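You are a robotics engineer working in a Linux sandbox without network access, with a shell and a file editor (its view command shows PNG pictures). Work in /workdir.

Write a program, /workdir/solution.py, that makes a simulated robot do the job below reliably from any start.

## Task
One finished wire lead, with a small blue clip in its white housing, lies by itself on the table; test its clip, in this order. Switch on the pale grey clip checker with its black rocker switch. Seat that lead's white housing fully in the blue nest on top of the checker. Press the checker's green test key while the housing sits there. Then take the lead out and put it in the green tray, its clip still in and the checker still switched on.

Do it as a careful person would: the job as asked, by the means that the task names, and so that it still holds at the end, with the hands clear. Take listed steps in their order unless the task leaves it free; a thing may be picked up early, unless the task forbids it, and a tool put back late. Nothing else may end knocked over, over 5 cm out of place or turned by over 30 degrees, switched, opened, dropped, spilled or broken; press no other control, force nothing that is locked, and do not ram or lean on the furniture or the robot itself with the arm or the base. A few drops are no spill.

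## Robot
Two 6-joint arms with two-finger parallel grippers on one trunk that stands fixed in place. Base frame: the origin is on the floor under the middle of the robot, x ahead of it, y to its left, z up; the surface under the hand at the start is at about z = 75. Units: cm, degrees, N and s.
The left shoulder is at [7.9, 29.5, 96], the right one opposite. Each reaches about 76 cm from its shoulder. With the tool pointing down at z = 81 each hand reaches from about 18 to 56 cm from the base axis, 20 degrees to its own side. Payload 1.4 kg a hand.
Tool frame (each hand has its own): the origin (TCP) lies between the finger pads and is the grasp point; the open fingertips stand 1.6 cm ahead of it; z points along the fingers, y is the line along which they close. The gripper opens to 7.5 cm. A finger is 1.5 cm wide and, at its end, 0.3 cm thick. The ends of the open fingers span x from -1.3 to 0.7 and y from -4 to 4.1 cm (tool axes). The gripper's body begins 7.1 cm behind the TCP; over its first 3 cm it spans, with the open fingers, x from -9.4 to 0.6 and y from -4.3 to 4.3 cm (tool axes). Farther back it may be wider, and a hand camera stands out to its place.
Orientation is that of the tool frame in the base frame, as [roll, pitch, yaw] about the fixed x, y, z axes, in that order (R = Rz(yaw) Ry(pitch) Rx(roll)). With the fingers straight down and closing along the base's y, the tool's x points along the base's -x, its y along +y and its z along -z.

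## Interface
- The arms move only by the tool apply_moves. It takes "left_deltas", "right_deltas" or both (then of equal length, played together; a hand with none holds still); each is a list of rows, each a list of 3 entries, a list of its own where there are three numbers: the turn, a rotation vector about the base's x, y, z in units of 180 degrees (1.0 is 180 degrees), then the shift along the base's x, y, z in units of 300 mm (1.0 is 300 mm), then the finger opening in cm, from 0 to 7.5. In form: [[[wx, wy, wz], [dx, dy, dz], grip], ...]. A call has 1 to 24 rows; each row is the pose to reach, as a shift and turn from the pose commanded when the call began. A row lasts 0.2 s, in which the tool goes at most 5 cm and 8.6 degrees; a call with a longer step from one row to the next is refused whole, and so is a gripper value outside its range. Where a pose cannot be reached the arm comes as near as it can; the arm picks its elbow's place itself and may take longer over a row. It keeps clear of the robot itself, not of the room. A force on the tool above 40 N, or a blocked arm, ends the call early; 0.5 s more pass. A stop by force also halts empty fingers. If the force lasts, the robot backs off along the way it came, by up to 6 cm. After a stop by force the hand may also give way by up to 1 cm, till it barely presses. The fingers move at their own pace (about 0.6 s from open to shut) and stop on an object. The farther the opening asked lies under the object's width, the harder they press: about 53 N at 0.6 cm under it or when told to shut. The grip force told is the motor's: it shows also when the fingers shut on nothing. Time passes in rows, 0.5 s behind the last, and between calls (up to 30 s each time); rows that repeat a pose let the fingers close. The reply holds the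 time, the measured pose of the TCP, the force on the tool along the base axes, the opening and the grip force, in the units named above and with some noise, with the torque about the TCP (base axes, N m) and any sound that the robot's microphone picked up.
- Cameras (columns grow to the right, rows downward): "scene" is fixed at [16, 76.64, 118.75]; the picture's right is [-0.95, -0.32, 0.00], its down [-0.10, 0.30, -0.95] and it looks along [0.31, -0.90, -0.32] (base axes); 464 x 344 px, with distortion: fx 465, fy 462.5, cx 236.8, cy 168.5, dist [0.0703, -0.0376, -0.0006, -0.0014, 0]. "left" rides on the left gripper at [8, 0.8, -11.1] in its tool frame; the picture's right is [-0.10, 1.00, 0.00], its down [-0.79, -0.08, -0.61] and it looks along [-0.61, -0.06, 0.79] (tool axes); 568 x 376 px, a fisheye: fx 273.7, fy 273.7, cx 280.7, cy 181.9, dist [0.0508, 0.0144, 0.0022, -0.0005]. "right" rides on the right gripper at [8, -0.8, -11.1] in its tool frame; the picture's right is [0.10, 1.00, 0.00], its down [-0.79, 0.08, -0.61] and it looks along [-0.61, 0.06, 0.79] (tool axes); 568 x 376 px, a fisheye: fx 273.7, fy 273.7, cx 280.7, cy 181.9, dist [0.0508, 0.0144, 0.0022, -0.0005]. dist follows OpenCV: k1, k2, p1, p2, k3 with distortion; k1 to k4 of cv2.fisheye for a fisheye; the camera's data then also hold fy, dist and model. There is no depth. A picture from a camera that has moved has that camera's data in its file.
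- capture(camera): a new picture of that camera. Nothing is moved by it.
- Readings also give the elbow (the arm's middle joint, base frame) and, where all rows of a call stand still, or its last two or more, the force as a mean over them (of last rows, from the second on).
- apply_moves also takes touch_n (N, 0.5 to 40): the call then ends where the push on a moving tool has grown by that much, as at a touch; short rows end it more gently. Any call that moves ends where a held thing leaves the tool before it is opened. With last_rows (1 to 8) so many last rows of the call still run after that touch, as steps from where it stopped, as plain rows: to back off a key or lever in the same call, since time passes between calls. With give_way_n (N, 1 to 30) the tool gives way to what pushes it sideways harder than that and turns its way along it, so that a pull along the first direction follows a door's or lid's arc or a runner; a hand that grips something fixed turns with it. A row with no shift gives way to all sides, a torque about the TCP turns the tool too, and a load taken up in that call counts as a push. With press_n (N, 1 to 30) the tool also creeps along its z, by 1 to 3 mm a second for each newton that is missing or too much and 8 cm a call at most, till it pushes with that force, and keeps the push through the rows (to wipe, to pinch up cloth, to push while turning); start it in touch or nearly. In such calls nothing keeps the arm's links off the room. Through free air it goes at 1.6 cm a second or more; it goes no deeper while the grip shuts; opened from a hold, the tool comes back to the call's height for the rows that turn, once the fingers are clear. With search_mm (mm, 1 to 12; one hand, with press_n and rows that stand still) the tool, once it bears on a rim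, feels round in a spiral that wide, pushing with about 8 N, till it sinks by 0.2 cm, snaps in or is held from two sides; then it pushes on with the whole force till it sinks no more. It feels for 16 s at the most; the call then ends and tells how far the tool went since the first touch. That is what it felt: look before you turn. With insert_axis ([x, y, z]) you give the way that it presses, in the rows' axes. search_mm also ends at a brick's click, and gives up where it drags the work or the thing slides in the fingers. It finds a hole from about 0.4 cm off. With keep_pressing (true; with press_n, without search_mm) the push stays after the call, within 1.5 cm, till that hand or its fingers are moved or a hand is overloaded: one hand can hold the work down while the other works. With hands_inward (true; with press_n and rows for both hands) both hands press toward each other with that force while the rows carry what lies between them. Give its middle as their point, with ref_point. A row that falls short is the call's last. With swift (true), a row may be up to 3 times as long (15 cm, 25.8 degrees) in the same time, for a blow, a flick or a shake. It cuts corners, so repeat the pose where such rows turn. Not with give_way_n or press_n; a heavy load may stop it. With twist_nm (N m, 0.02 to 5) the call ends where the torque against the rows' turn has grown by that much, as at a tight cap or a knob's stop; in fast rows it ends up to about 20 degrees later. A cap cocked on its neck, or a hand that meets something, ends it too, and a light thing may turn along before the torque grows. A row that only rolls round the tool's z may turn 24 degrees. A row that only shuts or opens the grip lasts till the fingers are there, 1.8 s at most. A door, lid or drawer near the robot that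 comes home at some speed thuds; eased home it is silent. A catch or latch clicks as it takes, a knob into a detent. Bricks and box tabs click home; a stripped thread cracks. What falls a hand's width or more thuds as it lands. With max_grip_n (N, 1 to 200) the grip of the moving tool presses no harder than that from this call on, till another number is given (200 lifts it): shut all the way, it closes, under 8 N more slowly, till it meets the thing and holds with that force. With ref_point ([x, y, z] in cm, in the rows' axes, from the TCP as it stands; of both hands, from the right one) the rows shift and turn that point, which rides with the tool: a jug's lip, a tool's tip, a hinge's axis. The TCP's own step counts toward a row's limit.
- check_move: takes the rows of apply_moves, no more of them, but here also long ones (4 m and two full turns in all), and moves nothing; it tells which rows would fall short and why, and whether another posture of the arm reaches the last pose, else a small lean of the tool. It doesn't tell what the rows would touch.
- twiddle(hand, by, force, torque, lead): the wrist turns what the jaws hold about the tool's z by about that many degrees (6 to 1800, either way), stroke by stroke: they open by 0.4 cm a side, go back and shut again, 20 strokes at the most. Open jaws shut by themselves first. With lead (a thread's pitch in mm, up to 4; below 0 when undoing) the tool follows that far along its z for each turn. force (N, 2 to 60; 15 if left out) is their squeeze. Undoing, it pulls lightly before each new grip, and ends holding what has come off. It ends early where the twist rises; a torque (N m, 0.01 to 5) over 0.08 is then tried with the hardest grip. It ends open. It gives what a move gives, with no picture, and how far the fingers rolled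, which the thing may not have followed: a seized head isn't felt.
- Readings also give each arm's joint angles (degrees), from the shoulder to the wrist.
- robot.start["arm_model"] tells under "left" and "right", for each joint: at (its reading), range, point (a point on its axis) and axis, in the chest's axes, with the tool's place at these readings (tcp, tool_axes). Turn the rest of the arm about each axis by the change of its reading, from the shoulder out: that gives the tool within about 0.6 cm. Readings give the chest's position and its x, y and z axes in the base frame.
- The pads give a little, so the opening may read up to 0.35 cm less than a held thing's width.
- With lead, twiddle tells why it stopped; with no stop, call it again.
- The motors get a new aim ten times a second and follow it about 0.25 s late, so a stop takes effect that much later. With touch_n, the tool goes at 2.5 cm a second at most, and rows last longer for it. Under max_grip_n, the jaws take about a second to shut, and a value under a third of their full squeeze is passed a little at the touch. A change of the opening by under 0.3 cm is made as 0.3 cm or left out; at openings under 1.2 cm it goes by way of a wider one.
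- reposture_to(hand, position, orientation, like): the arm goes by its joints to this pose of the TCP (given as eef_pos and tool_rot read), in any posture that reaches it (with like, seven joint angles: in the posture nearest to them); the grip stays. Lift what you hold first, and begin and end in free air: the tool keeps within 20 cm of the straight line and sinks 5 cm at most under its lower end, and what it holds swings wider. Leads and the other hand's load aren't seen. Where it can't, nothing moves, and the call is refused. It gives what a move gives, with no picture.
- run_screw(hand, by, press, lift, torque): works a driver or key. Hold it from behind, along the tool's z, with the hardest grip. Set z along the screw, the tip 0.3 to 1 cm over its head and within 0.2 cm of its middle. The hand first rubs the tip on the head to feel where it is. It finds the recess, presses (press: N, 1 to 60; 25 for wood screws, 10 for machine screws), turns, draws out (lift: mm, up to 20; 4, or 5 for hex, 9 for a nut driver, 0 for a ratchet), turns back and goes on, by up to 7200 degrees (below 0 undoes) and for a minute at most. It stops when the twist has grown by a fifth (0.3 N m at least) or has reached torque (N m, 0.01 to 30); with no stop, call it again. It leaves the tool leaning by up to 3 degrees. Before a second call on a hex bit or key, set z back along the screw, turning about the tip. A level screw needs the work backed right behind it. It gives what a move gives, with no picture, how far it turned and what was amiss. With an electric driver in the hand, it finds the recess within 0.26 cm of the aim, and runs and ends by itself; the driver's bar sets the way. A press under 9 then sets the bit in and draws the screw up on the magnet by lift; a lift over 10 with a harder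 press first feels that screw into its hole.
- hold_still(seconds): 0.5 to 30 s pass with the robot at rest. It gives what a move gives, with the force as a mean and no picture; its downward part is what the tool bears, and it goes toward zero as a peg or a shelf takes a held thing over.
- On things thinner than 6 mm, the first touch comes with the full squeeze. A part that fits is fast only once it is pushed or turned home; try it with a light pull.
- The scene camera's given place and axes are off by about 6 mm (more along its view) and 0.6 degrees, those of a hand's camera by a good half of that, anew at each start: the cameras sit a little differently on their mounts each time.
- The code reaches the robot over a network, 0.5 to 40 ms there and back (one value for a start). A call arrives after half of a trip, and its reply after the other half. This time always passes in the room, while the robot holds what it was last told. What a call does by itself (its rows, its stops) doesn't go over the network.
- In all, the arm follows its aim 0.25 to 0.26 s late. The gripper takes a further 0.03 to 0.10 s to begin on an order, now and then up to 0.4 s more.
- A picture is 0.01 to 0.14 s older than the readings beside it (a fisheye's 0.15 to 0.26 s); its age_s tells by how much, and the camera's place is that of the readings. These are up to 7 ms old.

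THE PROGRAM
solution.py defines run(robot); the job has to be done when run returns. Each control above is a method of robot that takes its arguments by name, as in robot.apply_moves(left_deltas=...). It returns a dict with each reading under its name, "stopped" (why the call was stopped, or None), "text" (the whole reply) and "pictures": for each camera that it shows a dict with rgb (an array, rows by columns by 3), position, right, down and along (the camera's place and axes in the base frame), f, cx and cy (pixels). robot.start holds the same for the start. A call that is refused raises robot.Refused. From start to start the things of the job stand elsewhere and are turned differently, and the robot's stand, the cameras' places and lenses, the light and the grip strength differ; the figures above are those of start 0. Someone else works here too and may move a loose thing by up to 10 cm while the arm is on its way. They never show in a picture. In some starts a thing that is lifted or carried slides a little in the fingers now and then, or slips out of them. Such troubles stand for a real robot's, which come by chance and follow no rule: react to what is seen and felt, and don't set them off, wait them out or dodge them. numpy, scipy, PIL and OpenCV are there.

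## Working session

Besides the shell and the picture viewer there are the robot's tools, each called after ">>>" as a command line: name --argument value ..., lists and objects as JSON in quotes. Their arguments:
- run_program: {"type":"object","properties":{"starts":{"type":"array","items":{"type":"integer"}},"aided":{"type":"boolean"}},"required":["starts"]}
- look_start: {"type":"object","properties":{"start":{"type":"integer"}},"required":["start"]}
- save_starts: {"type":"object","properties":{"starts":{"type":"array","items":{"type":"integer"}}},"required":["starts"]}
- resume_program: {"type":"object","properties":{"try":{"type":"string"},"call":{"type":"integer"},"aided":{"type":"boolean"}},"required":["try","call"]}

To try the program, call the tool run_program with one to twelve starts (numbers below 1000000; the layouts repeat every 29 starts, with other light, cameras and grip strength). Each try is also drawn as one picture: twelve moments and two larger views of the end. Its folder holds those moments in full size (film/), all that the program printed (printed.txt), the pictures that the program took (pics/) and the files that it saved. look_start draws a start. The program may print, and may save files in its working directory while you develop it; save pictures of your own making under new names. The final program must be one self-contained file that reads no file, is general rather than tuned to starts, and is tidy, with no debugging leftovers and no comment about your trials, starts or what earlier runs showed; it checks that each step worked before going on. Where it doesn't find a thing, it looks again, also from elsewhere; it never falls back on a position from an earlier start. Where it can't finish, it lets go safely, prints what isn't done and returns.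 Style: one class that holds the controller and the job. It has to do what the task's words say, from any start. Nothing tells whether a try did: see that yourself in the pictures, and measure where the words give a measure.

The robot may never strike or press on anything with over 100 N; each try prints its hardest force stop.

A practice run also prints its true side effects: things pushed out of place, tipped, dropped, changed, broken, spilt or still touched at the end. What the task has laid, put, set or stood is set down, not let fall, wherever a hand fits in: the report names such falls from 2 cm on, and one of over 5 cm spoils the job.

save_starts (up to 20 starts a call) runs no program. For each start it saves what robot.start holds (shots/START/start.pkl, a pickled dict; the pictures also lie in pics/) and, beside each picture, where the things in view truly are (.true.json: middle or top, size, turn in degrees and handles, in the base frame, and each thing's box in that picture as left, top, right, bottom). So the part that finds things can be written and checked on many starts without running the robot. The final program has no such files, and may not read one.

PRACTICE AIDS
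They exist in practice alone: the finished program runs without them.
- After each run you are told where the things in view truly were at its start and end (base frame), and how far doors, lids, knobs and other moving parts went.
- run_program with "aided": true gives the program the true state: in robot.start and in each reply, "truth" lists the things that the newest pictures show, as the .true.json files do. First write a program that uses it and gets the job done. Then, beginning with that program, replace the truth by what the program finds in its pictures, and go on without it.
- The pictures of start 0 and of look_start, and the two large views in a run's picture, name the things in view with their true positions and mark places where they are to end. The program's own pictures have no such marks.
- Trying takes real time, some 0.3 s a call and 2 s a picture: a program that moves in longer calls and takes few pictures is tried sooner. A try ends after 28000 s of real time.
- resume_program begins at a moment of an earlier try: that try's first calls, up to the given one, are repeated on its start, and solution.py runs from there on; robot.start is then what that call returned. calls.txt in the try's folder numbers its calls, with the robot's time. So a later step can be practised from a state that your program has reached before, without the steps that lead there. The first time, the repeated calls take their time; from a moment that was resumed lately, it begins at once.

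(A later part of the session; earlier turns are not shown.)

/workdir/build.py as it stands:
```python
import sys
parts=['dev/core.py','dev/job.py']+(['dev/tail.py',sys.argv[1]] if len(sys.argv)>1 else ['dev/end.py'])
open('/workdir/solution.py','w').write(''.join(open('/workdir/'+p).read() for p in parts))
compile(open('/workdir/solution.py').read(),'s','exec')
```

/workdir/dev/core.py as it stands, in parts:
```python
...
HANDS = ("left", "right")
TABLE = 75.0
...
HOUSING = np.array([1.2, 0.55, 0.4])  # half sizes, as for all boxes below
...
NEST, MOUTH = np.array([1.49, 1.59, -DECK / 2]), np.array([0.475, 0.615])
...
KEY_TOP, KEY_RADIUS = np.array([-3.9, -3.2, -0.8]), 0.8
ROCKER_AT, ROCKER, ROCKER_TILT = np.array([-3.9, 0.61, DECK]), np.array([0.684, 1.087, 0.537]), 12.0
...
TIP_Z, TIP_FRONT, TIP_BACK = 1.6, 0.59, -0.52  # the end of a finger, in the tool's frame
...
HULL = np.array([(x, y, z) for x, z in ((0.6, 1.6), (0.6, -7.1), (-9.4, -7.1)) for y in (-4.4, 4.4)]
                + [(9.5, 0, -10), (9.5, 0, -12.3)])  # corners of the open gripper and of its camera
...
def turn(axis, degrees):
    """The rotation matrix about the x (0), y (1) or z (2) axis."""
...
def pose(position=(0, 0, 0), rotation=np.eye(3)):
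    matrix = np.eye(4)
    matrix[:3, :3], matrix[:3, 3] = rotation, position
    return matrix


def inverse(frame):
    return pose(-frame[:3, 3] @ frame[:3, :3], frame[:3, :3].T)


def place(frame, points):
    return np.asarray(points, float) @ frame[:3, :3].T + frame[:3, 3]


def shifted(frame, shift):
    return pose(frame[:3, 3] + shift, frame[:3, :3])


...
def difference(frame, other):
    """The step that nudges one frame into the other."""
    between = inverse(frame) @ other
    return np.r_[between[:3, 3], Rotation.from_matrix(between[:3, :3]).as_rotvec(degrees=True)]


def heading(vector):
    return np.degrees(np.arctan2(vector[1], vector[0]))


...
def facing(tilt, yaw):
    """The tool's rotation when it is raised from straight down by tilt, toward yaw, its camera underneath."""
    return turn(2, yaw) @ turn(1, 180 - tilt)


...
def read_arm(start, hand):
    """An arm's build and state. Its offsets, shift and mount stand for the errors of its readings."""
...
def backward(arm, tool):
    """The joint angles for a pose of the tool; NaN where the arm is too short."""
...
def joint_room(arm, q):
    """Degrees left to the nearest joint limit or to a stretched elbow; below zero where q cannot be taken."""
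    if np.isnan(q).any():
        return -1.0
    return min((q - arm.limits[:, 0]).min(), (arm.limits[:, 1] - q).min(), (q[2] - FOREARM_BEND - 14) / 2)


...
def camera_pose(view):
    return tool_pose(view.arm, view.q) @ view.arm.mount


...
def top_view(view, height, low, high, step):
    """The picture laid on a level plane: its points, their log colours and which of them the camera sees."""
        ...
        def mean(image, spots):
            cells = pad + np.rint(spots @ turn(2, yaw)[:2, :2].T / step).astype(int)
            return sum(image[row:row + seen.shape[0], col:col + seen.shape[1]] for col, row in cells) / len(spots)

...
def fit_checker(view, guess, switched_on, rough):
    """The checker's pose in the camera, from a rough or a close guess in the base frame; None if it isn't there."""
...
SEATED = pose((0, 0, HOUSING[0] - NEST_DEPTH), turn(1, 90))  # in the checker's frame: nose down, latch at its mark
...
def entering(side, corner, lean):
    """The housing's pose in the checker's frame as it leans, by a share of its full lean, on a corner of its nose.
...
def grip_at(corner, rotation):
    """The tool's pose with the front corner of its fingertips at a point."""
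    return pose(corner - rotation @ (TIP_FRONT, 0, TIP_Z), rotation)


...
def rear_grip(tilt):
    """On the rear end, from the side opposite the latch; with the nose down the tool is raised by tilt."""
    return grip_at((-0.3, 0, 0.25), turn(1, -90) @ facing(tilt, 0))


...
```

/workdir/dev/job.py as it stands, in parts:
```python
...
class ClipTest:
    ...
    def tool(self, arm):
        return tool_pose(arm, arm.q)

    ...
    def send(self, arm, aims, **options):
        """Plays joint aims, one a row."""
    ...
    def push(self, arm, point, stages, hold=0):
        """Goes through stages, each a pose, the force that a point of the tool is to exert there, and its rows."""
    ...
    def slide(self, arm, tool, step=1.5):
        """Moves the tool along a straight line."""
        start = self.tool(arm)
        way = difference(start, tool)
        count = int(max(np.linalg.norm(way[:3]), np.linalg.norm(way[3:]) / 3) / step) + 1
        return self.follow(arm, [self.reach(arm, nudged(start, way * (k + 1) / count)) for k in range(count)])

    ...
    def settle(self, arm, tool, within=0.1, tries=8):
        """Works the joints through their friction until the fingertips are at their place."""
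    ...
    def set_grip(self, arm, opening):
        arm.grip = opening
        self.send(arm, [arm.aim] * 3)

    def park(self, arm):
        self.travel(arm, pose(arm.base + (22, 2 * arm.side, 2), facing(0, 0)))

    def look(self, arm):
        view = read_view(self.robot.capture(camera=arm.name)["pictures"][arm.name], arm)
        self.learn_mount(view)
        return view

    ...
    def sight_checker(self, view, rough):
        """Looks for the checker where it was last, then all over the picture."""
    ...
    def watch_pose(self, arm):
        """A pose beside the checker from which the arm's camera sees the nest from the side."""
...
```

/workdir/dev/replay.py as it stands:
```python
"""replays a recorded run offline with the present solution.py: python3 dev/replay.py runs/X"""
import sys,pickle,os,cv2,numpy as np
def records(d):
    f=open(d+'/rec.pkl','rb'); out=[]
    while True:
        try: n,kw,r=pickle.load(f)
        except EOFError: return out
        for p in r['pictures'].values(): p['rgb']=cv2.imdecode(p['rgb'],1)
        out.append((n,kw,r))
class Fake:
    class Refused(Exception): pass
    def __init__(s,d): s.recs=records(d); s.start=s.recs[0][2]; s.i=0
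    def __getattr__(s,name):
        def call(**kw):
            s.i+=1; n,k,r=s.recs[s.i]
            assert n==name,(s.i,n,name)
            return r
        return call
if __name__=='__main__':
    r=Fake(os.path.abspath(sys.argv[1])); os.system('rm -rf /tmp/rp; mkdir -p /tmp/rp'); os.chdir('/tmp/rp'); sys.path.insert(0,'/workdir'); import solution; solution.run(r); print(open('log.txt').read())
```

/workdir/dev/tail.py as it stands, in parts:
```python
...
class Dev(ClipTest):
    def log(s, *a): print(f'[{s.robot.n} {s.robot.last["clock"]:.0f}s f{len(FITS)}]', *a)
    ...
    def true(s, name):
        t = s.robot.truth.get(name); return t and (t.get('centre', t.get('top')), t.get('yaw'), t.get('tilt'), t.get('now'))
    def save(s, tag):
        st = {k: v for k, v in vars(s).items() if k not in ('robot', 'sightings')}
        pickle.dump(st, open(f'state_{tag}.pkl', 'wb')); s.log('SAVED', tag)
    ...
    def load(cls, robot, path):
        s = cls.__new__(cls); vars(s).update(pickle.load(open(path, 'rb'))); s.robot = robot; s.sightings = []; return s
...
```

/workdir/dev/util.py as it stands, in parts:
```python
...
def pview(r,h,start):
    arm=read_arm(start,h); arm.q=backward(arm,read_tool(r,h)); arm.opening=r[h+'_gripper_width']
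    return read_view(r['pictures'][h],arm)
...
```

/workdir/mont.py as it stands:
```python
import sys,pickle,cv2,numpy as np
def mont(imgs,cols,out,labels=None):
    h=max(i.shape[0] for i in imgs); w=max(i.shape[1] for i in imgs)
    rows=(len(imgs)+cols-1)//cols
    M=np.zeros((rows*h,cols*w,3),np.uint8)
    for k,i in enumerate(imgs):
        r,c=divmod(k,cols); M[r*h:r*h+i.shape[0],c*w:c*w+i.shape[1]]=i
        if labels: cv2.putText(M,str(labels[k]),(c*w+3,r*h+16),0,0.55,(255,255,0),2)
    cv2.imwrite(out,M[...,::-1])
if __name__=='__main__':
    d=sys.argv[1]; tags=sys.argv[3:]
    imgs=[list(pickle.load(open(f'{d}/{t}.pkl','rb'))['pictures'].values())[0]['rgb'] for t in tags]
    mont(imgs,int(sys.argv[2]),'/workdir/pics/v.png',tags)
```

View /workdir/pics/p.png

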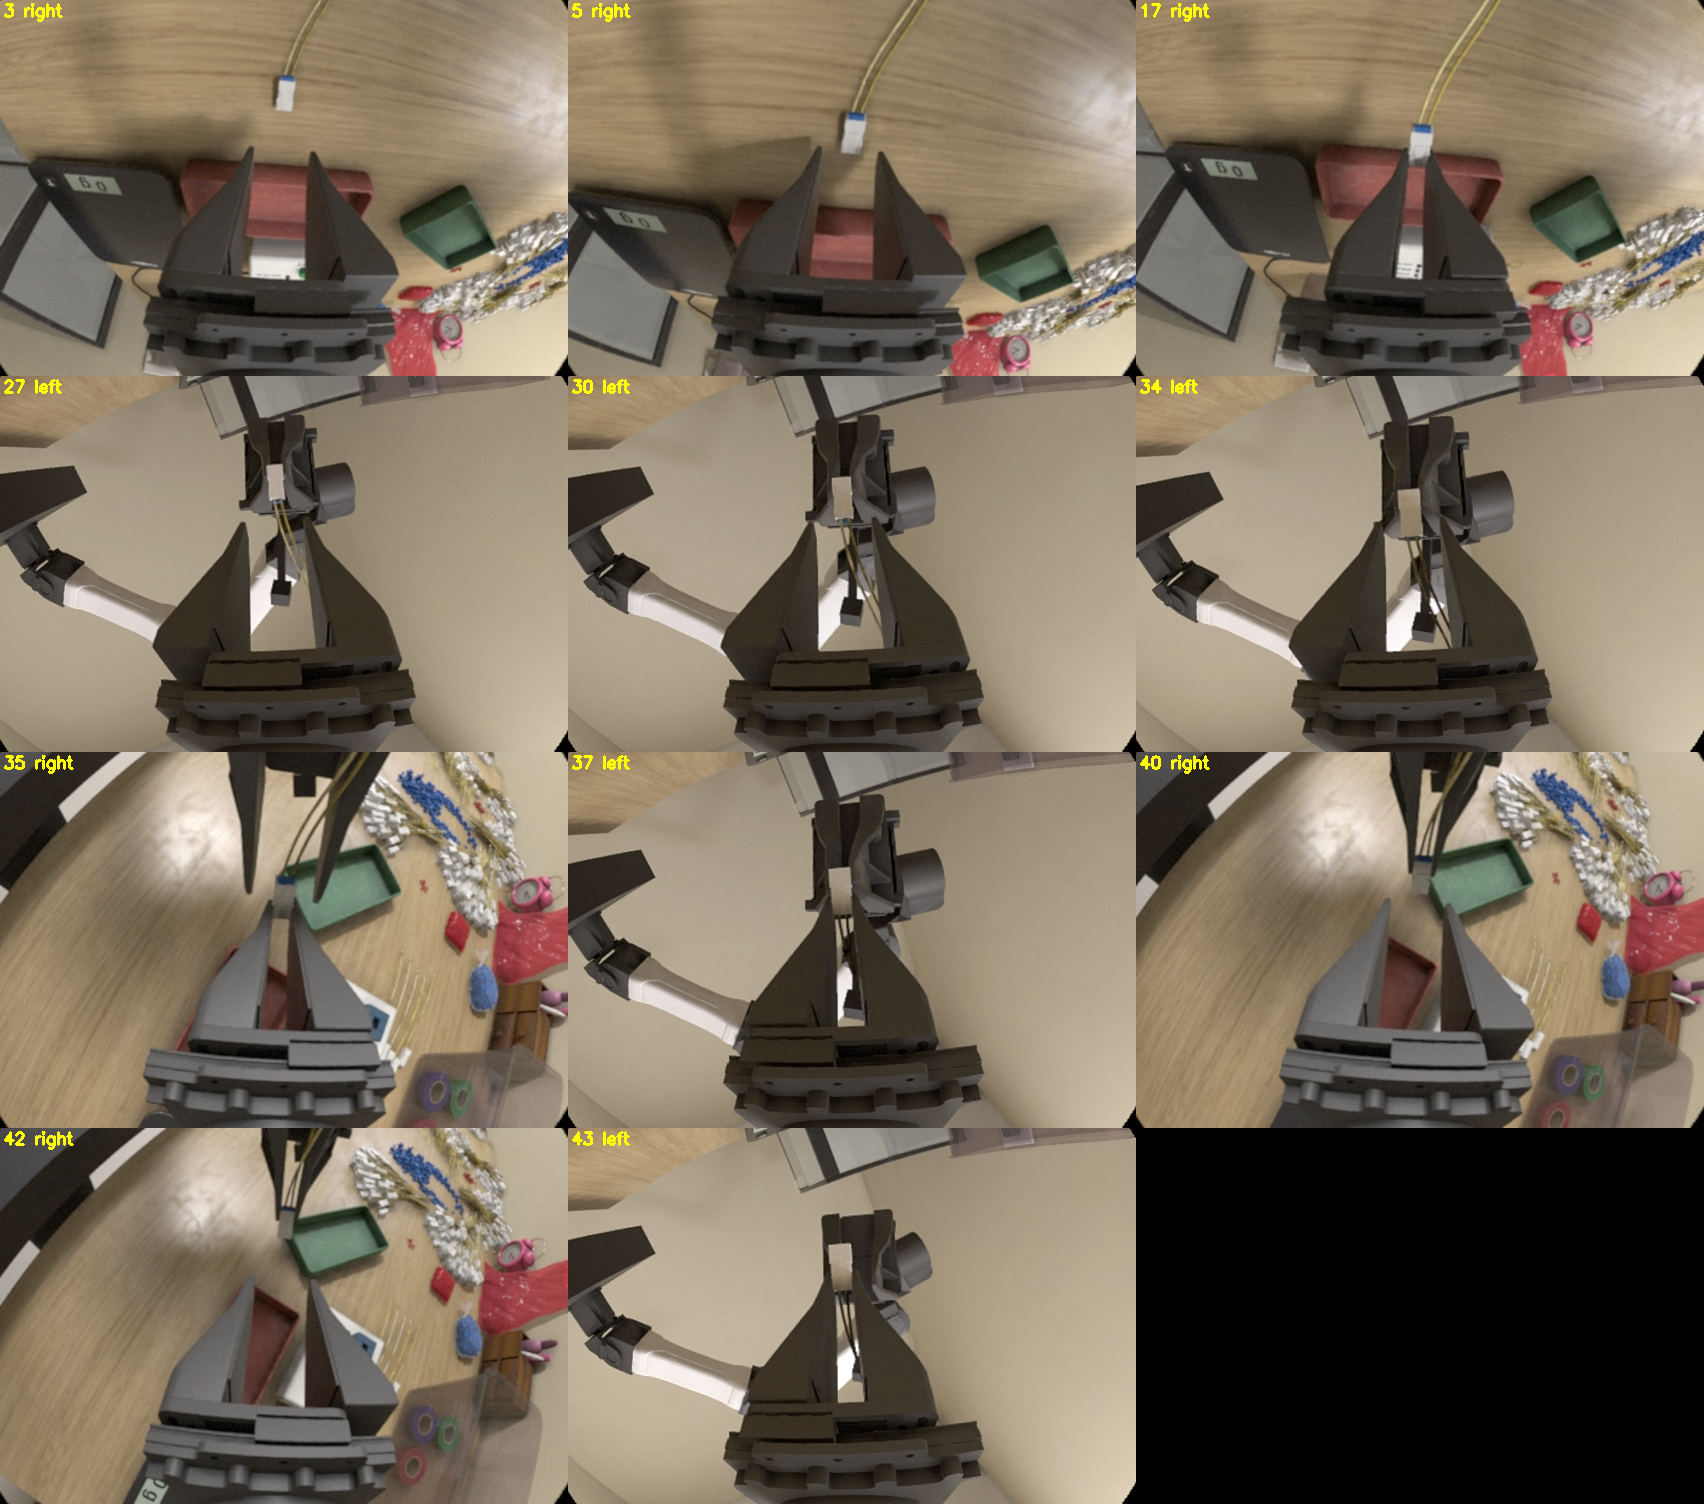

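```bash
cd /workdir
cat > dev/e7.py <<'EOF'
def experiment(robot):
    j = Dev.load(robot, '/workdir/dev/st17_hover.pkl'); L, R = j.arms; L.load = np.zeros(6)
    W = j.watch_pose(R); j.slide(R, W)
    def at(corner, lean): return nest @ entering(1, np.array(corner), lean) @ inverse(L.held)
    def state(tag):
        H = inverse(nest) @ j.tool(L) @ L.held; c = place(H, HOUSING) - np.r_[MOUTH, 0]
        j.log(tag, 'corner', c, 'rot', difference(SEATED, H)[3:], 'lead', L.aim - L.q, 'F', robot.last['left_ft_force'], j.true('finished wire lead'))
        return c
    nest = j.checker
    for trial, (dx, dy) in enumerate([(-.6, -.35), (-1.0, -.55), (-.3, -.15)]):
        j.slide(L, at((dx, dy, 1.0), 1), .5)
        v = j.look(L); nest = camera_pose(v) @ fit_checker(v, j.checker, False, False).pose
        j.slide(L, at((dx, dy, .35), 1), .5); j.settle(L, at((dx, dy, .35), 1), .15); j.look(R); state('entry')
        nose = place(L.held, (1.2, 0, 0)); Rn = nest[:3, :3]
        j.push(L, nose, [(at((dx, dy, -.2), 1), Rn @ (0, 0, 0), 3), (at((dx, dy, -.2), 1), Rn @ (0, 0, -1), 2), (at((.4, dy, -.3), 1), Rn @ (.5, 0, -1.5), 7)]); j.look(R); c = state('fwd')
        j.push(L, nose, [(at((c[0], c[1], c[2]), 1), Rn @ (.5, 0, -1.5), 1), (at((c[0], .25, c[2] - .3), 1), Rn @ (.5, 1.2, -1.5), 6)]); j.look(R); c = state('side')
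        j.push(L, nose, [(at(c - (0, 0, .3), 0), Rn @ (.5, .8, -2), 6)]); j.look(R); c = state('upright')
        j.push(L, nose, [(at((c[0] - .03, c[1] - .03, -1.3), 0), Rn @ (0, 0, -3), 6)]); j.look(R); c = state('deep')
        j.push(L, nose, [(at(c, 0), Rn @ (0, 0, -8), 3)], 2); j.look(R); c = state('home')
        j.push(L, nose, [(at(c, 0), Rn @ (0, 0, -1), 3)], 0); j.look(R); c = state('eased')
        j.nest = nest; j.save(f'home{trial}')
        j.push(L, nose, [(at((c[0], c[1], .8), 0), Rn @ (0, 0, 0), 8)], 0); j.look(R); c = state('out')
EOF
python3 build.py dev/e7.py
```

```text
(no output)
```

>>> resume_program --try "011_start17" --call 92 --aided true

```text
start 17: the program ran to its end; ended at 246 s after 66 calls; force stops 0; side effects: lead done is still touched; lead done/wire00 is still touched; picture: runs/015_start17/film.png
truly, at the start (base frame, cm): checker power switch middle [53.8, 0.3, 79.1], turned to -12.0 degrees (shut -12.0, open 12.0); finished wire lead middle [34.2, -8.0, 75.4], turned -90.0 degrees; checker nest top [57.7, -0.3, 79.4], turned -90.0 degrees; checker test key middle [53.8, -3.5, 79.4], slid to -0.0 (shut 0.0, open 0.3); pass tray middle [49.7, 15.4, 76.3], turned -127.0 degrees; rework tray middle [45.3, -7.7, 76.3], turned -90.0 degrees; parts scale tare button middle [43.9, -31.4, 76.9], slid to -0.0 (shut 0.0, open 0.2); parts scale middle [52.5, -25.9, 75.9], turned -90.0 degrees; clip checker middle [56.5, -3.5, 77.8], turned -90.0 degrees; flexible wire lead middle [62.8, -1.2, 75.4], turned -178.0 degrees; flexible wire lead middle [64.1, -1.8, 75.4], turned 179.0 degrees; flexible wire lead middle [52.5, 31.0, 78.3], turned 122.0 degrees; flexible wire lead middle [65.4, -2.4, 75.4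], turned 177.0 degrees; flexible wire lead middle [66.7, -3.0, 75.4], turned 175.0 degrees; flexible wire lead middle [55.1, 31.0, 77.5], turned 135.0 degrees; flexible wire lead middle [68.1, -1.2, 75.4], turned 173.0 degrees
truly, at the end (base frame, cm): checker power switch middle [53.8, 0.3, 79.1], turned to -12.0 degrees (shut -12.0, open 12.0); finished wire lead middle [57.6, -0.3, 82.4], turned -89.0 degrees; checker nest top [57.7, -0.3, 79.4], turned -90.0 degrees; checker test key middle [53.8, -3.5, 79.4], slid to -0.0 (shut 0.0, open 0.3); pass tray middle [49.7, 15.4, 76.3], turned -127.0 degrees; retainer clip middle [57.7, -0.3, 83.4], turned -89.0 degrees; clip checker middle [56.5, -3.5, 77.8], turned -90.0 degrees; flexible wire lead middle [62.8, -1.2, 75.4], turned -178.0 degrees; flexible wire lead middle [64.1, -1.8, 75.4], turned 179.0 degrees; flexible wire lead middle [65.4, -2.4, 75.4], turned 177.0 degrees; flexible wire lead middle [66.7, -3.0, 75.4], turned 175.0 degrees; flexible wire lead middle [68.1, -1.2, 75.4], turned 173.0 degrees; rework tray middle [45.3, -7.7, 76.3], turned -90.0 degrees; insulating tape roll middle [75.5, -10.7, 76.3], turned -90.0 degrees; smoky storage box middle [78.5, -11.5, 82.5], turned -90.0 degrees; insulating tape roll middle [75.0, -4.0, 76.3], turned -90.0 degrees
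truly, parts that move: checker power switch turns from -12 (shut) to 12 (open) degrees: -12 at the start, -12 to -12 on the way, -12 at the end; checker test key slides from 0 (shut) to 3 (open) mm: -0 at the start, -0 to -0 on the way, -0 at the end; parts scale tare button slides from 0 (shut) to 2 (open) mm: -0 at the start, -0 to -0 on the way, -0 at the end
```

```bash
cd /workdir && cat runs/015_start17/log.txt
```

```text
[9 194s f1] entry corner [-0.64 -0.35  0.23] rot [-0.51  7.   -9.14] lead [-0.1   0.34  0.08  0.03  0.36 -0.19] F [5.6, -3.8, -0.1] ([57.2, -0.4, 82.3], -87.0, 11, None)
[11 197s f1] fwd corner [ 0.06 -0.39 -0.32] rot [-0.38  7.68 -8.88] lead [-0.4   1.71 -0.16  0.31  0.06 -0.47] F [-7.6, 3.1, 2.7] ([57.9, -0.5, 81.9], -87.0, 12, None)
[13 199s f1] side corner [ 0.08 -0.15 -0.32] rot [ 0.07  6.35 -9.57] lead [-0.95  0.22  0.33  2.24  1.26 -0.67] F [0.8, -3.6, 2.2] ([57.9, -0.3, 81.8], -88.0, 12, None)
[15 201s f1] upright corner [-0.01 -0.07 -0.25] rot [-0.38 -0.26  0.08] lead [-0.33  2.32  0.69  1.17  0.29 -0.8 ] F [-8.2, 4.1, 6.3] ([57.7, -0.4, 81.9], -88.0, 1, None)
[17 202s f1] deep corner [ 0.16 -0.24 -0.3 ] rot [-0.1  -0.92 -0.23] lead [-0.16  3.08  1.25  2.12 -1.52 -0.04] F [-4.3, 1.6, 6.8] ([57.9, -0.4, 81.9], -88.0, 1, None)
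[19 204s f1] home corner [ 0.03 -0.21 -0.4 ] rot [0.13 0.44 0.45] lead [-0.18  4.07  2.08  6.57 -2.45  0.25] F [-4.1, 2.7, 8.2] ([57.9, -0.4, 81.9], -88.0, 0, None)
[21 205s f1] eased corner [ 0.21 -0.19 -0.04] rot [-0.31 -0.83 -0.51] lead [ 0.06  0.01  0.11  1.48 -0.42  0.12] F [1.8, -2.4, -1.1] ([57.9, -0.4, 81.9], -88.0, 1, None)
[21 205s f1] SAVED home0
[23 207s f1] out corner [ 0.11 -0.09  0.5 ] rot [0.07 0.64 0.43] lead [-0.   -1.14  0.01 -0.39 -0.14 -0.1 ] F [-0.5, 0.6, 0.0] ([57.8, -0.3, 82.4], -89.0, 1, None)
[33 215s f2] entry corner [-1.05 -0.56  0.36] rot [-0.42  7.1  -9.08] lead [ 0.13  0.56 -0.55  0.03  0.24 -0.24] F [-5.0, 2.9, -0.5] ([56.8, -0.6, 82.5], -87.0, 12, None)
[35 218s f2] fwd corner [ 0.11 -0.51 -0.34] rot [-0.33  7.54 -8.82] lead [-0.33  1.76 -0.38  0.64  0.02 -0.32] F [-7.8, 3.2, 2.4] ([57.9, -0.7, 81.9], -87.0, 12, None)
[37 220s f2] side corner [ 0.12  0.17 -0.38] rot [-0.29  6.83 -9.13] lead [-0.76  0.11  0.79  1.19  1.09 -0.66] F [5.2, -5.3, 0.4] ([57.9, -0.1, 81.8], -88.0, 12, None)
[39 222s f2] upright corner [ 0.01  0.14 -1.43] rot [ 0.35  0.74 -0.26] lead [-0.03  1.03  0.96  1.61  1.63 -0.77] F [1.1, -0.8, 2.1] ([57.7, -0.3, 80.6], -89.0, 1, None)
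[41 223s f2] deep corner [-0.13 -0.15 -1.46] rot [ 0.41  0.17 -0.43] lead [ 0.08  0.71  1.04  2.45  0.1  -0.23] F [2.0, -1.6, 2.3] ([57.7, -0.3, 80.6], -89.0, 1, None)
[43 225s f2] home corner [-0.28 -0.18 -1.69] rot [0.33 0.55 0.17] lead [ 0.21  3.96  1.85  6.84 -1.4   0.15] F [-3.5, 4.1, 8.8] ([57.7, -0.3, 80.6], -89.0, 0, None)
[45 226s f2] eased corner [-0.08 -0.19 -1.34] rot [-0.59 -0.81 -0.36] lead [ 0.08  0.07  0.55  1.05 -0.55 -0.07] F [7.6, -5.0, -0.1] ([57.7, -0.3, 80.6], -88.0, 1, None)
[45 226s f2] SAVED home1
[47 228s f2] out corner [-0.12 -0.09  0.53] rot [0.06 0.35 0.19] lead [ 0.01 -1.15 -0.38  0.28 -0.17 -0.16] F [-1.3, 0.9, 0.0] ([57.6, -0.4, 82.5], -89.0, 0, None)
[52 232s f3] entry corner [-0.4  -0.07  0.34] rot [-0.71  7.17 -8.79] lead [0.05 0.02 0.45 0.07 0.16 0.14] F [4.6, -3.9, 0.2] ([57.5, 0.0, 82.5], -87.0, 11, None)
[54 235s f3] fwd corner [-0.08 -0.13 -0.83] rot [-0.32  7.74 -8.83] lead [-0.39  1.52 -1.03  1.32  0.14 -0.38] F [-6.3, 2.4, 1.6] ([57.8, -0.2, 81.4], -88.0, 12, None)
[56 237s f3] side corner [-0.02 -0.03 -0.96] rot [-0.05  6.57 -9.16] lead [-0.88  0.35  0.8   1.7   1.15 -0.46] F [-3.1, -0.8, 1.4] ([57.8, -0.2, 81.3], -88.0, 12, None)
[58 239s f3] upright corner [-0.01  0.01 -1.47] rot [ 0.15 -0.07 -0.02] lead [-0.14  1.61  0.61  2.05  0.95 -0.43] F [2.0, -3.6, 2.8] ([57.7, -0.3, 80.6], -89.0, 1, None)
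[60 241s f3] deep corner [-0.16 -0.16 -1.47] rot [0.38 0.26 0.  ] lead [-0.03  0.74  0.48  2.99 -0.29  0.22] F [1.3, -0.7, 1.7] ([57.7, -0.3, 80.6], -89.0, 0, None)
[62 242s f3] home corner [-0.31 -0.25 -1.7 ] rot [0.5  0.39 0.18] lead [ 0.11  3.42  2.33  6.38 -1.38  0.42] F [-0.1, 0.1, 8.8] ([57.7, -0.3, 80.6], -89.0, 0, None)
[64 243s f3] eased corner [-0.15 -0.27 -1.42] rot [-0.55 -0.9  -0.23] lead [ 0.02  0.49  0.38  1.3  -0.67  0.08] F [1.7, -1.3, 2.2] ([57.7, -0.3, 80.6], -88.0, 1, None)
[64 243s f3] SAVED home2
[66 246s f3] out corner [-0.18 -0.1   0.49] rot [-0.36  0.24  0.22] lead [-0.05 -1.22 -0.42  0.31 -0.59 -0.39] F [-0.2, -0.2, -0.9] ([57.6, -0.3, 82.4], -89.0, 0, None)
real time 205
```

```bash
cd /workdir
cat > dev/t_wire.py <<'EOF'
from util import *
ims=[];labs=[]
for s in range(29):
    st=pickle.load(open(f'/workdir/shots/{s}/start.pkl','rb'))
    tr={t['name']:t for t in (lambda d:d if isinstance(d,list) else d['things'])(json.load(open(f'/workdir/shots/{s}/pics/000_scene.true.json')))}
    for h in HANDS:
        tr.update({t['name']:t for t in (lambda d:d if isinstance(d,list) else d['things'])(json.load(open(f'/workdir/shots/{s}/pics/000_{h}.true.json')))})
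    c=np.array(tr['finished wire lead']['centre'])
    best=None
    for h in HANDS:
        v=pview(st,h,st)
        pts,col,seen=top_view(v,75.3,c[:2]+(-16,-8),c[:2]+(4,8),0.08)
        sc=seen[50:150,20:210].mean()
        if best is None or sc>best[0]: best=sc,col,seen
    im=(np.exp(best[1])/np.percentile(np.exp(best[1]),99.5)).clip(0,1)**(1/2.2)*255*best[2][...,None]
    ims.append(im.astype(np.uint8)); t=tr.get('pass tray'); labs.append(f"{s} {c[:2]} {t and t['centre'][:2]} {t and t['yaw']}")
mont(ims,6,'/workdir/pics/p.png',[l.split()[0] for l in labs]); print('\n'.join(labs))
EOF
cd dev; python3 t_wire.py
```

```text
0 [39.2 -3. ] [63.0, 17.2] 17.0
1 [ 34.2 -13. ] [56.1, 10.9] 156.0
2 [39.2 -8. ] [47.1, 14.4] 27.0
3 [ 44.2 -13. ] [67.6, 10.5] -66.0
4 [39.2 -8. ] [40.7, 18.4] -15.0
5 [44.2 -8. ] [56.6, 15.0] 127.0
6 [39.2 -8. ] [38.1, 11.1] 103.0
7 [39.2 -8. ] [37.7, 15.7] -110.0
8 [39.2 -3. ] [49.8, 17.6] -168.0
9 [39.2 -8. ] [52.6, 9.2] 176.0
10 [44.2 -8. ] [48.0, 17.0] 32.0
11 [44.2 -8. ] [50.2, 14.5] -89.0
12 [39.2 -8. ] [48.4, 12.8] 1.0
13 [ 39.2 -13. ] [45.8, 6.0] 165.0
14 [39.2 -8. ] [38.7, 16.3] 16.0
15 [34.2 -8. ] [55.3, 12.0] -22.0
16 [39.2 -8. ] [41.9, 13.8] 139.0
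17 [34.2 -8. ] [49.7, 15.4] -127.0
18 [44.2 -3. ] [56.6, 20.7] -179.0
19 [34.2 -8. ] [56.0, 15.0] -100.0
20 [39.2 -8. ] [42.2, 21.0] -103.0
21 [ 39.2 -13. ] [63.5, 7.2] -167.0
22 [39.2 -3. ] [58.6, 16.9] -24.0
23 [34.2 -8. ] [40.9, 13.4] 151.0
24 [44.2 -8. ] [59.3, 13.6] -155.0
25 [34.2 -3. ] [48.1, 19.9] 40.0
26 [44.2 -3. ] [55.9, 19.9] 132.0
27 [44.2 -8. ] [53.8, 16.5] 39.0
28 [39.2 -8. ] [53.7, 9.0] -2.0
```

View /workdir/pics/p.png

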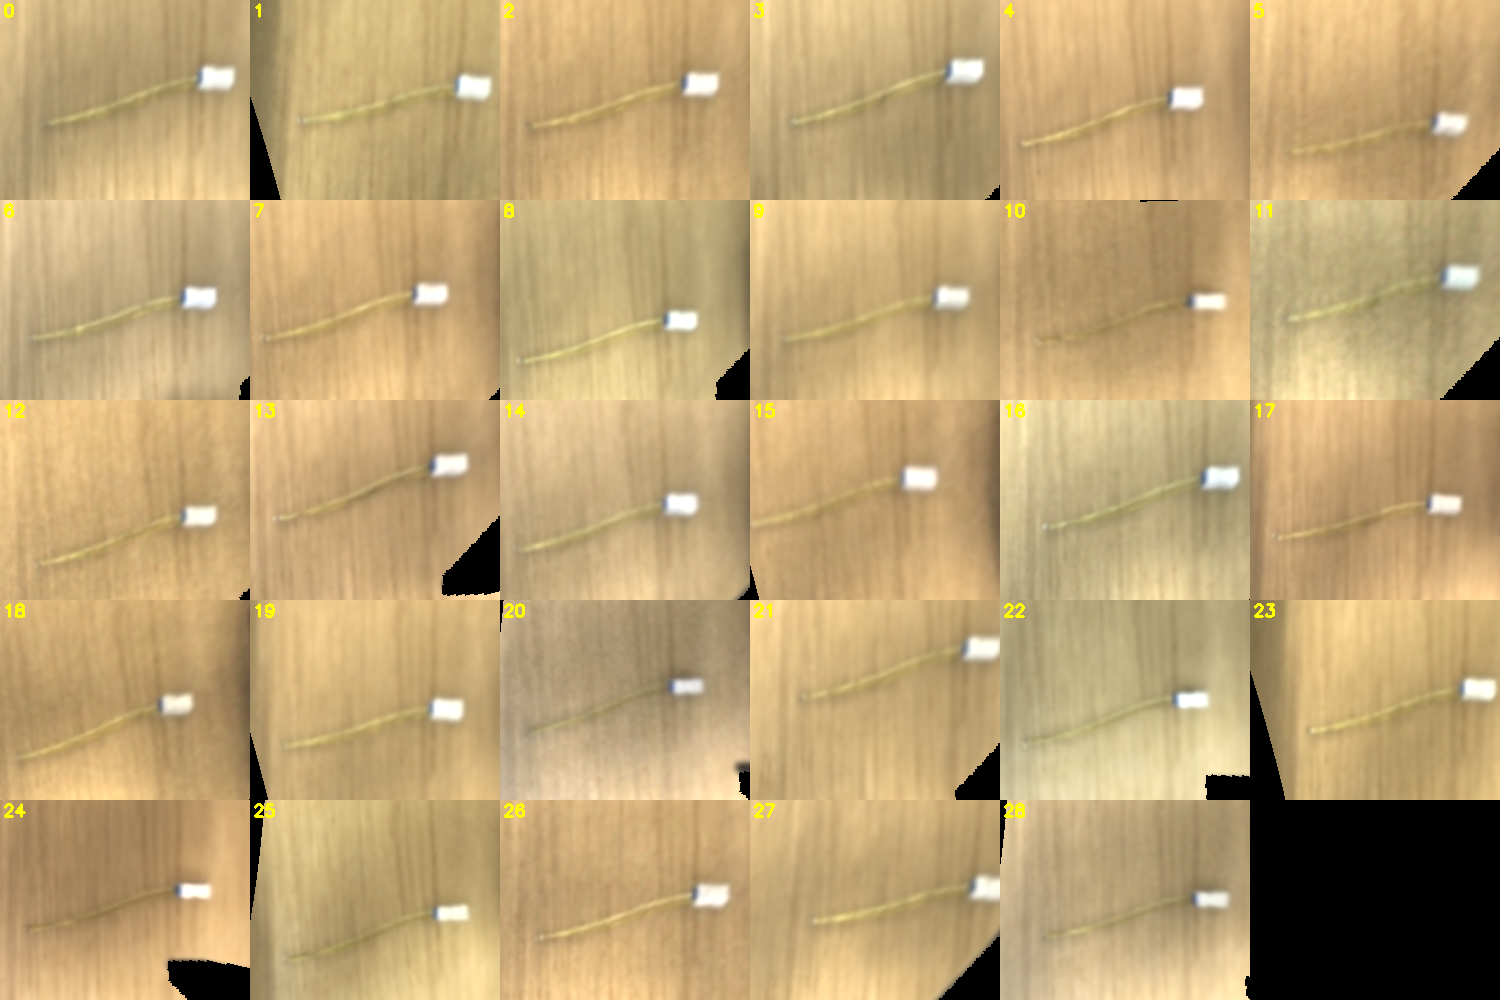

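```bash
cd /workdir
cat > dev/t_lay.py <<'EOF'
from util import *
END=np.array([-13.4,3.3,0]); NOSE=np.array([1.2,0,0])
chord=END-NOSE; ca=heading(-chord)
lay=[]
for s in range(29):
    tr={}
    for h in ('scene',)+HANDS: tr.update({t['name']:t for t in (lambda d:d if isinstance(d,list) else d['things'])(json.load(open(f'/workdir/shots/{s}/pics/000_{h}.true.json')))})
    lay.append((np.array(tr['finished wire lead']['centre']),tr['pass tray']['centre'],tr['pass tray']['yaw']))
pickle.dump(lay,open('/workdir/dev/layouts.pkl','wb'))
st=pickle.load(open('/workdir/shots/0/start.pkl','rb')); L,R=[read_arm(st,h) for h in HANDS]
for s,(c,t,yaw) in enumerate(lay):
    tray=pose(t,turn(2,yaw)); out=[]
    for arm,phi in ((L,50),(L,55),(L,60),(L,65),(R,60)):
        best=None
        for inc in range(10,90,5):
            for end,dev,roll in product((0,180),(-15,0,15),range(-90,91,15)):
                F=tray@pose(rotation=turn(2,end+dev))@pose((6.8,0,-0.6),turn(1,inc)@turn(0,180+roll)@turn(2,-ca))@pose(-NOSE)
                T=F@rear_grip(phi)
                room=joint_room(arm,backward(arm,T))
                hull=place(T,HULL); low=hull[[2,3,4,5,6,7],2].min()
                if room>6 and low>TABLE+4 and (best is None or abs(roll)<abs(best[2])): best=(inc,dev,roll,round(room))
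            if best: break
        out.append(best)
    print(s,c[:2],t[:2],yaw,*out)
EOF
cd dev; python3 t_lay.py
```

```text
0 [39.2 -3. ] [63.0, 17.2] 17.0 (40, 15, 60, 8) (35, 15, 60, 11) (25, 15, 60, 8) (25, 15, 45, 12) None
1 [ 34.2 -13. ] [56.1, 10.9] 156.0 (35, -15, 75, 18) (35, -15, 0, 8) (30, -15, 0, 7) (25, -15, 0, 7) (10, 0, 45, 10)
2 [39.2 -8. ] [47.1, 14.4] 27.0 (15, 0, 15, 11) (10, 0, 15, 12) (10, 15, 0, 10) (10, -15, 0, 12) (25, -15, 60, 17)
3 [ 44.2 -13. ] [67.6, 10.5] -66.0 (15, 0, 45, 7) (15, 0, 45, 7) (10, -15, 45, 10) (10, -15, 45, 12) None
4 [39.2 -8. ] [40.7, 18.4] -15.0 (15, -15, 0, 20) (10, -15, 0, 20) (10, -15, 0, 27) (10, -15, 0, 32) (10, 0, 30, 11)
5 [44.2 -8. ] [56.6, 15.0] 127.0 (15, -15, 0, 8) (10, -15, 0, 8) (10, -15, 0, 8) (10, -15, -15, 13) (30, -15, -45, 12)
6 [39.2 -8. ] [38.1, 11.1] 103.0 (15, -15, 0, 37) (10, -15, 0, 37) (10, -15, 0, 38) (10, -15, 0, 40) (10, 15, 30, 13)
7 [39.2 -8. ] [37.7, 15.7] -110.0 (15, -15, 0, 32) (10, -15, 0, 32) (10, -15, 0, 34) (10, -15, 0, 36) (30, 15, 45, 9)
8 [39.2 -3. ] [49.8, 17.6] -168.0 (15, 15, 30, 12) (15, 0, 15, 6) (10, 0, 15, 7) (10, -15, 0, 7) (10, -15, 45, 11)
9 [39.2 -8. ] [52.6, 9.2] 176.0 (25, 15, 60, 7) (20, 15, 45, 7) (15, 15, 45, 9) (10, 15, 45, 12) (10, -15, 30, 9)
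10 [44.2 -8. ] [48.0, 17.0] 32.0 (15, 0, 15, 12) (10, -15, 15, 6) (10, 15, 0, 10) (10, -15, 0, 12) (25, -15, 60, 7)
11 [44.2 -8. ] [50.2, 14.5] -89.0 (15, -15, 0, 9) (10, -15, 0, 10) (10, -15, 0, 12) (10, -15, 0, 13) (25, 15, 60, 8)
12 [39.2 -8. ] [48.4, 12.8] 1.0 (15, 15, 30, 9) (15, 15, 15, 8) (10, 15, 15, 9) (10, -15, 0, 7) (10, -15, 30, 11)
13 [ 39.2 -13. ] [45.8, 6.0] 165.0 (20, 15, 30, 9) (15, 15, 30, 10) (10, 15, 30, 12) (10, 0, 15, 9) (10, -15, 15, 12)
14 [39.2 -8. ] [38.7, 16.3] 16.0 (15, -15, 0, 17) (10, -15, 0, 18) (10, -15, 0, 25) (10, -15, 0, 32) (10, -15, 15, 9)
15 [34.2 -8. ] [55.3, 12.0] -22.0 (35, -15, 75, 16) (35, -15, 0, 12) (30, -15, 0, 11) (25, -15, 0, 11) (10, 0, 45, 10)
16 [39.2 -8. ] [41.9, 13.8] 139.0 (15, -15, 0, 23) (10, -15, 0, 23) (10, -15, 0, 28) (10, -15, 0, 31) (10, 0, 30, 11)
17 [34.2 -8. ] [49.7, 15.4] -127.0 (15, 15, 0, 20) (10, 15, 0, 7) (10, 15, 0, 10) (10, 0, 0, 9) (50, 15, 30, 7)
18 [44.2 -3. ] [56.6, 20.7] -179.0 (35, 0, 30, 6) (30, 15, 30, 11) (20, 15, 45, 7) (15, 15, 45, 9) (70, 15, -15, 6)
19 [34.2 -8. ] [56.0, 15.0] -100.0 (15, -15, 0, 13) (10, -15, 0, 13) (10, -15, 0, 12) (10, -15, 0, 11) (30, 15, -45, 6)
20 [39.2 -8. ] [42.2, 21.0] -103.0 (15, -15, 0, 26) (10, -15, 0, 27) (10, -15, 0, 29) (10, -15, 0, 31) (45, 15, 45, 9)
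21 [ 39.2 -13. ] [63.5, 7.2] -167.0 (35, 15, -45, 8) (35, 15, -45, 6) (35, 15, 60, 11) (25, 15, 60, 10) (65, 0, 0, 9)
22 [39.2 -3. ] [58.6, 16.9] -24.0 (20, -15, 60, 9) (20, -15, 60, 7) (30, -15, 0, 7) (25, -15, -15, 11) (65, 0, -45, 9)
23 [34.2 -8. ] [40.9, 13.4] 151.0 (15, -15, 0, 19) (10, -15, 0, 18) (10, -15, 0, 25) (10, -15, 0, 30) (10, -15, 0, 10)
24 [44.2 -8. ] [59.3, 13.6] -155.0 (20, 15, 60, 7) (20, 15, 45, 8) (10, 15, 45, 7) (10, 15, 45, 15) (65, 0, 0, 8)
25 [34.2 -3. ] [48.1, 19.9] 40.0 (15, 15, 0, 7) (10, 15, 0, 9) (10, 0, 0, 9) (10, -15, 0, 14) (55, -15, -15, 8)
26 [44.2 -3. ] [55.9, 19.9] 132.0 (15, -15, 0, 9) (10, -15, 0, 9) (10, -15, 0, 8) (10, -15, 0, 7) None
27 [44.2 -8. ] [53.8, 16.5] 39.0 (15, 15, 30, 14) (15, 0, 30, 12) (10, 15, 15, 8) (10, 0, 15, 8) (60, -15, 0, 8)
28 [39.2 -8. ] [53.7, 9.0] -2.0 (30, 15, 45, 10) (20, 15, 60, 7) (15, 15, 45, 7) (10, 15, 45, 9) (10, -15, 30, 6)
```

```bash
cd /workdir && cat > dev/t_r3.py <<'EOF'
from util import *
import core
lay=pickle.load(open('/workdir/dev/layouts.pkl','rb'))
for s in (3,5,10,11,24,27,18,26,13,21,1):
    st=pickle.load(open(f'/workdir/shots/{s}/start.pkl','rb')); L,R=[read_arm(st,h) for h in HANDS]
    C=pose(lay[s][0]+(23.5,7.7,5.3)); print(s,C[:3,3],st['chest position'],L.base)
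    for arm in (L,R):
      for phi in (55,60,65,70):
        o=[]
        for lean in ((7,9),(4,9),(0,9)):
            core.LEAN=lean
            T=C@entering(arm.side,np.array((.4,-.3,.3)),1)@rear_grip(phi); o.append(backward(arm,T)[2])
        T=C@SEATED@rear_grip(phi); q=backward(arm,T)
        T2=shifted(T,2*Z)
        print('  ',arm.name,phi,np.array(o),q,round(joint_room(arm,q),1),backward(arm,T2)[2].round(1))
    if s==5: break
print(L.limits)
EOF
cd dev; python3 t_r3.py
```

```text
3 [67.7 -5.3 80.7] [0.01, -0.01, 96.01] [ 6.01 29.99 96.01]
   left 55 [nan nan nan] [nan nan nan nan nan nan] -1.0 nan
   left 60 [ nan  nan 28.2] [nan nan nan nan nan nan] -1.0 nan
   left 65 [  nan 29.48 42.78] [ 36.59  79.06  34.23   6.86 122.7   17.42] 3.2 33.3
   left 70 [34.44 43.07 50.88] [ 37.19  75.83  45.41  -6.68 124.61  14.55] 8.8 45.4
   right 55 [41.91 51.14 60.38] [ 26.36  64.14  56.98   6.88 111.33  15.87] 14.6 55.7
   right 60 [54.8  61.25 68.32] [ 26.93  61.78  65.68  -4.54 113.09  14.25] 19.0 64.9
   right 65 [63.88 68.88 74.49] [ 27.47  60.73  72.35 -15.36 114.71  12.39] 22.3 72.0
   right 70 [70.82 74.8  79.25] [ 27.98  60.76  77.45 -25.81 116.16  10.3 ] 24.8 77.5
5 [67.7 -0.3 80.7] [0.01, -0.01, 95.99] [ 6.01 29.99 95.99]
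   left 55 [  nan 23.88 42.79] [ 31.27  75.31  34.25  19.77 115.17  19.21] 3.2 31.5
   left 60 [32.9  43.95 53.76] [ 31.91  70.08  48.58   5.56 117.24  17.29] 10.4 47.5
   left 65 [47.6  54.36 61.41] [ 32.51  67.75  57.58  -6.39 119.15  15.07] 14.9 57.2
   left 70 [56.73 61.68 67.02] [ 33.07  66.99  63.99 -17.5  120.85  12.56] 18.1 64.0
   right 55 [  nan 29.64 45.32] [ 30.78  73.49  37.94  17.74 114.79  18.87] 5.1 35.7
   right 60 [36.53 46.41 55.69] [ 31.41  68.93  50.92   4.22 116.83  16.98] 11.6 49.9
   right 65 [49.85 56.28 63.09] [ 32.01  66.83  59.5   -7.52 118.71  14.8 ] 15.9 59.1
   right 70 [58.57 63.36 68.56] [ 32.57  66.19  65.69 -18.52 120.39  12.32] 19.0 65.7
[[-148.  173.]
 [ -88.  118.]
 [   2.  175.]
 [ -88.   88.]
 [   2.  178.]
 [-118.  118.]]
```

```bash
cd /workdir && cp runs/015_start17/state_home2.pkl dev/st17_home.pkl
cat > dev/e8.py <<'EOF'
def experiment(robot):
    j = Dev.load(robot, '/workdir/dev/st17_home.pkl'); L, R = j.arms; R.load = np.zeros(6)
    j.slide(R, shifted(j.tool(R), 4 * Z)); j.park(R)
    j.push(L, np.zeros(3), [(j.tool(L), np.zeros(3), 2)])
    j.set_grip(L, 2.6); j.look(L); j.log('released', j.true('finished wire lead'))
    j.slide(L, j.tool(L) @ pose(-8 * Z)); j.look(L); j.log('back', j.true('finished wire lead'))
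    j.set_grip(L, 0)
    tip = np.array([TIP_FRONT, 0, TIP_Z])
    for name, spot, depth in (('checker power switch', ROCKER_AT + (0, -0.7, 0.68), .3), ('checker test key', KEY_TOP, .3)):
        grip = grip_at(spot, facing(55, 0))
        j.slide(L, j.checker @ grip @ pose(-3 * Z)); j.sight_checker(j.look(L), False)
        j.settle(L, shifted(j.checker @ grip, .5 * Z), .15)
        T = j.checker @ grip
        for F in (0, 1, 2, 3, 4, 6, 8):
            j.push(L, tip, [(shifted(T, -.15 * Z), -F * Z, 2)], 1); j.look(L)
            j.log(F, place(inverse(j.checker) @ j.tool(L), tip) - spot, robot.last['left_ft_force'], j.true(name), [l for l in robot.last['text'].split('\n') if 'sound' in l])
        j.push(L, tip, [(T, -0 * Z, 2), (shifted(T, 1 * Z), 0 * Z, 2), (T @ pose(-6 * Z), 0 * Z, 4)], 1)
        j.switched_on = True
        j.sight_checker(j.look(L), False); j.log(j.true(name))
    j.save('tested')
    j.send(L, [L.aim] * 15); j.look(L)
EOF
python3 build.py dev/e8.py
```

```text
(no output)
```

>>> resume_program --try "015_start17" --call 156 --aided true

```text
start 17: the program ran to its end; ended at 289 s after 56 calls; force stops 0; side effects: none; picture: runs/016_start17/film.png
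truly, at the start (base frame, cm): checker power switch middle [53.8, 0.3, 79.1], turned to -12.0 degrees (shut -12.0, open 12.0); finished wire lead middle [34.2, -8.0, 75.4], turned -90.0 degrees; checker nest top [57.7, -0.3, 79.4], turned -90.0 degrees; checker test key middle [53.8, -3.5, 79.4], slid to -0.0 (shut 0.0, open 0.3); pass tray middle [49.7, 15.4, 76.3], turned -127.0 degrees; rework tray middle [45.3, -7.7, 76.3], turned -90.0 degrees; parts scale tare button middle [43.9, -31.4, 76.9], slid to -0.0 (shut 0.0, open 0.2); parts scale middle [52.5, -25.9, 75.9], turned -90.0 degrees; clip checker middle [56.5, -3.5, 77.8], turned -90.0 degrees; flexible wire lead middle [62.8, -1.2, 75.4], turned -178.0 degrees; flexible wire lead middle [64.1, -1.8, 75.4], turned 179.0 degrees; flexible wire lead middle [52.5, 31.0, 78.3], turned 122.0 degrees; flexible wire lead middle [65.4, -2.4, 75.4], turned 177.0 degrees; flexible wire lead middle [66.7, -3.0, 75.4], turned 175.0 degrees; flexible wire lead middle [55.1, 31.0, 77.5], turned 135.0 degrees; flexible wire lead middle [68.1, -1.2, 75.4], turned 173.0 degrees
truly, at the end (base frame, cm): checker power switch middle [54.0, 0.3, 79.1], turned to 12.0 degrees (shut -12.0, open 12.0); finished wire lead middle [57.8, -0.3, 80.6], turned -90.0 degrees; checker nest top [57.8, -0.3, 79.4], turned -91.0 degrees; checker test key middle [53.9, -3.5, 79.4], slid to -0.0 (shut 0.0, open 0.3); pass tray middle [49.7, 15.4, 76.3], turned -127.0 degrees; rework tray middle [45.3, -7.7, 76.3], turned -90.0 degrees; clip checker middle [56.6, -3.5, 77.8], turned -91.0 degrees; flexible wire lead middle [62.8, -1.2, 75.4], turned -178.0 degrees; flexible wire lead middle [64.1, -1.8, 75.4], turned 179.0 degrees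; flexible wire lead middle [65.4, -2.4, 75.4], turned 177.0 degrees; flexible wire lead middle [66.7, -3.0, 75.4], turned 175.0 degrees; flexible wire lead middle [68.1, -1.2, 75.4], turned 173.0 degrees; parts scale middle [52.5, -25.9, 75.9], turned -90.0 degrees; parts scale tare button middle [43.9, -31.4, 76.9], slid to -0.0 (shut 0.0, open 0.2); insulating tape roll middle [75.0, -4.0, 76.3], turned -90.0 degrees; insulating tape roll middle [75.5, -10.7, 76.3], turned -90.0 degrees
truly, parts that move: checker power switch turns from -12 (shut) to 12 (open) degrees: -12 at the start, -12 to 12 on the way, 12 at the end; checker test key slides from 0 (shut) to 3 (open) mm: -0 at the start, -0 to 3 on the way, -0 at the end; parts scale tare button slides from 0 (shut) to 2 (open) mm: -0 at the start, -0 to -0 on the way, -0 at the end
```

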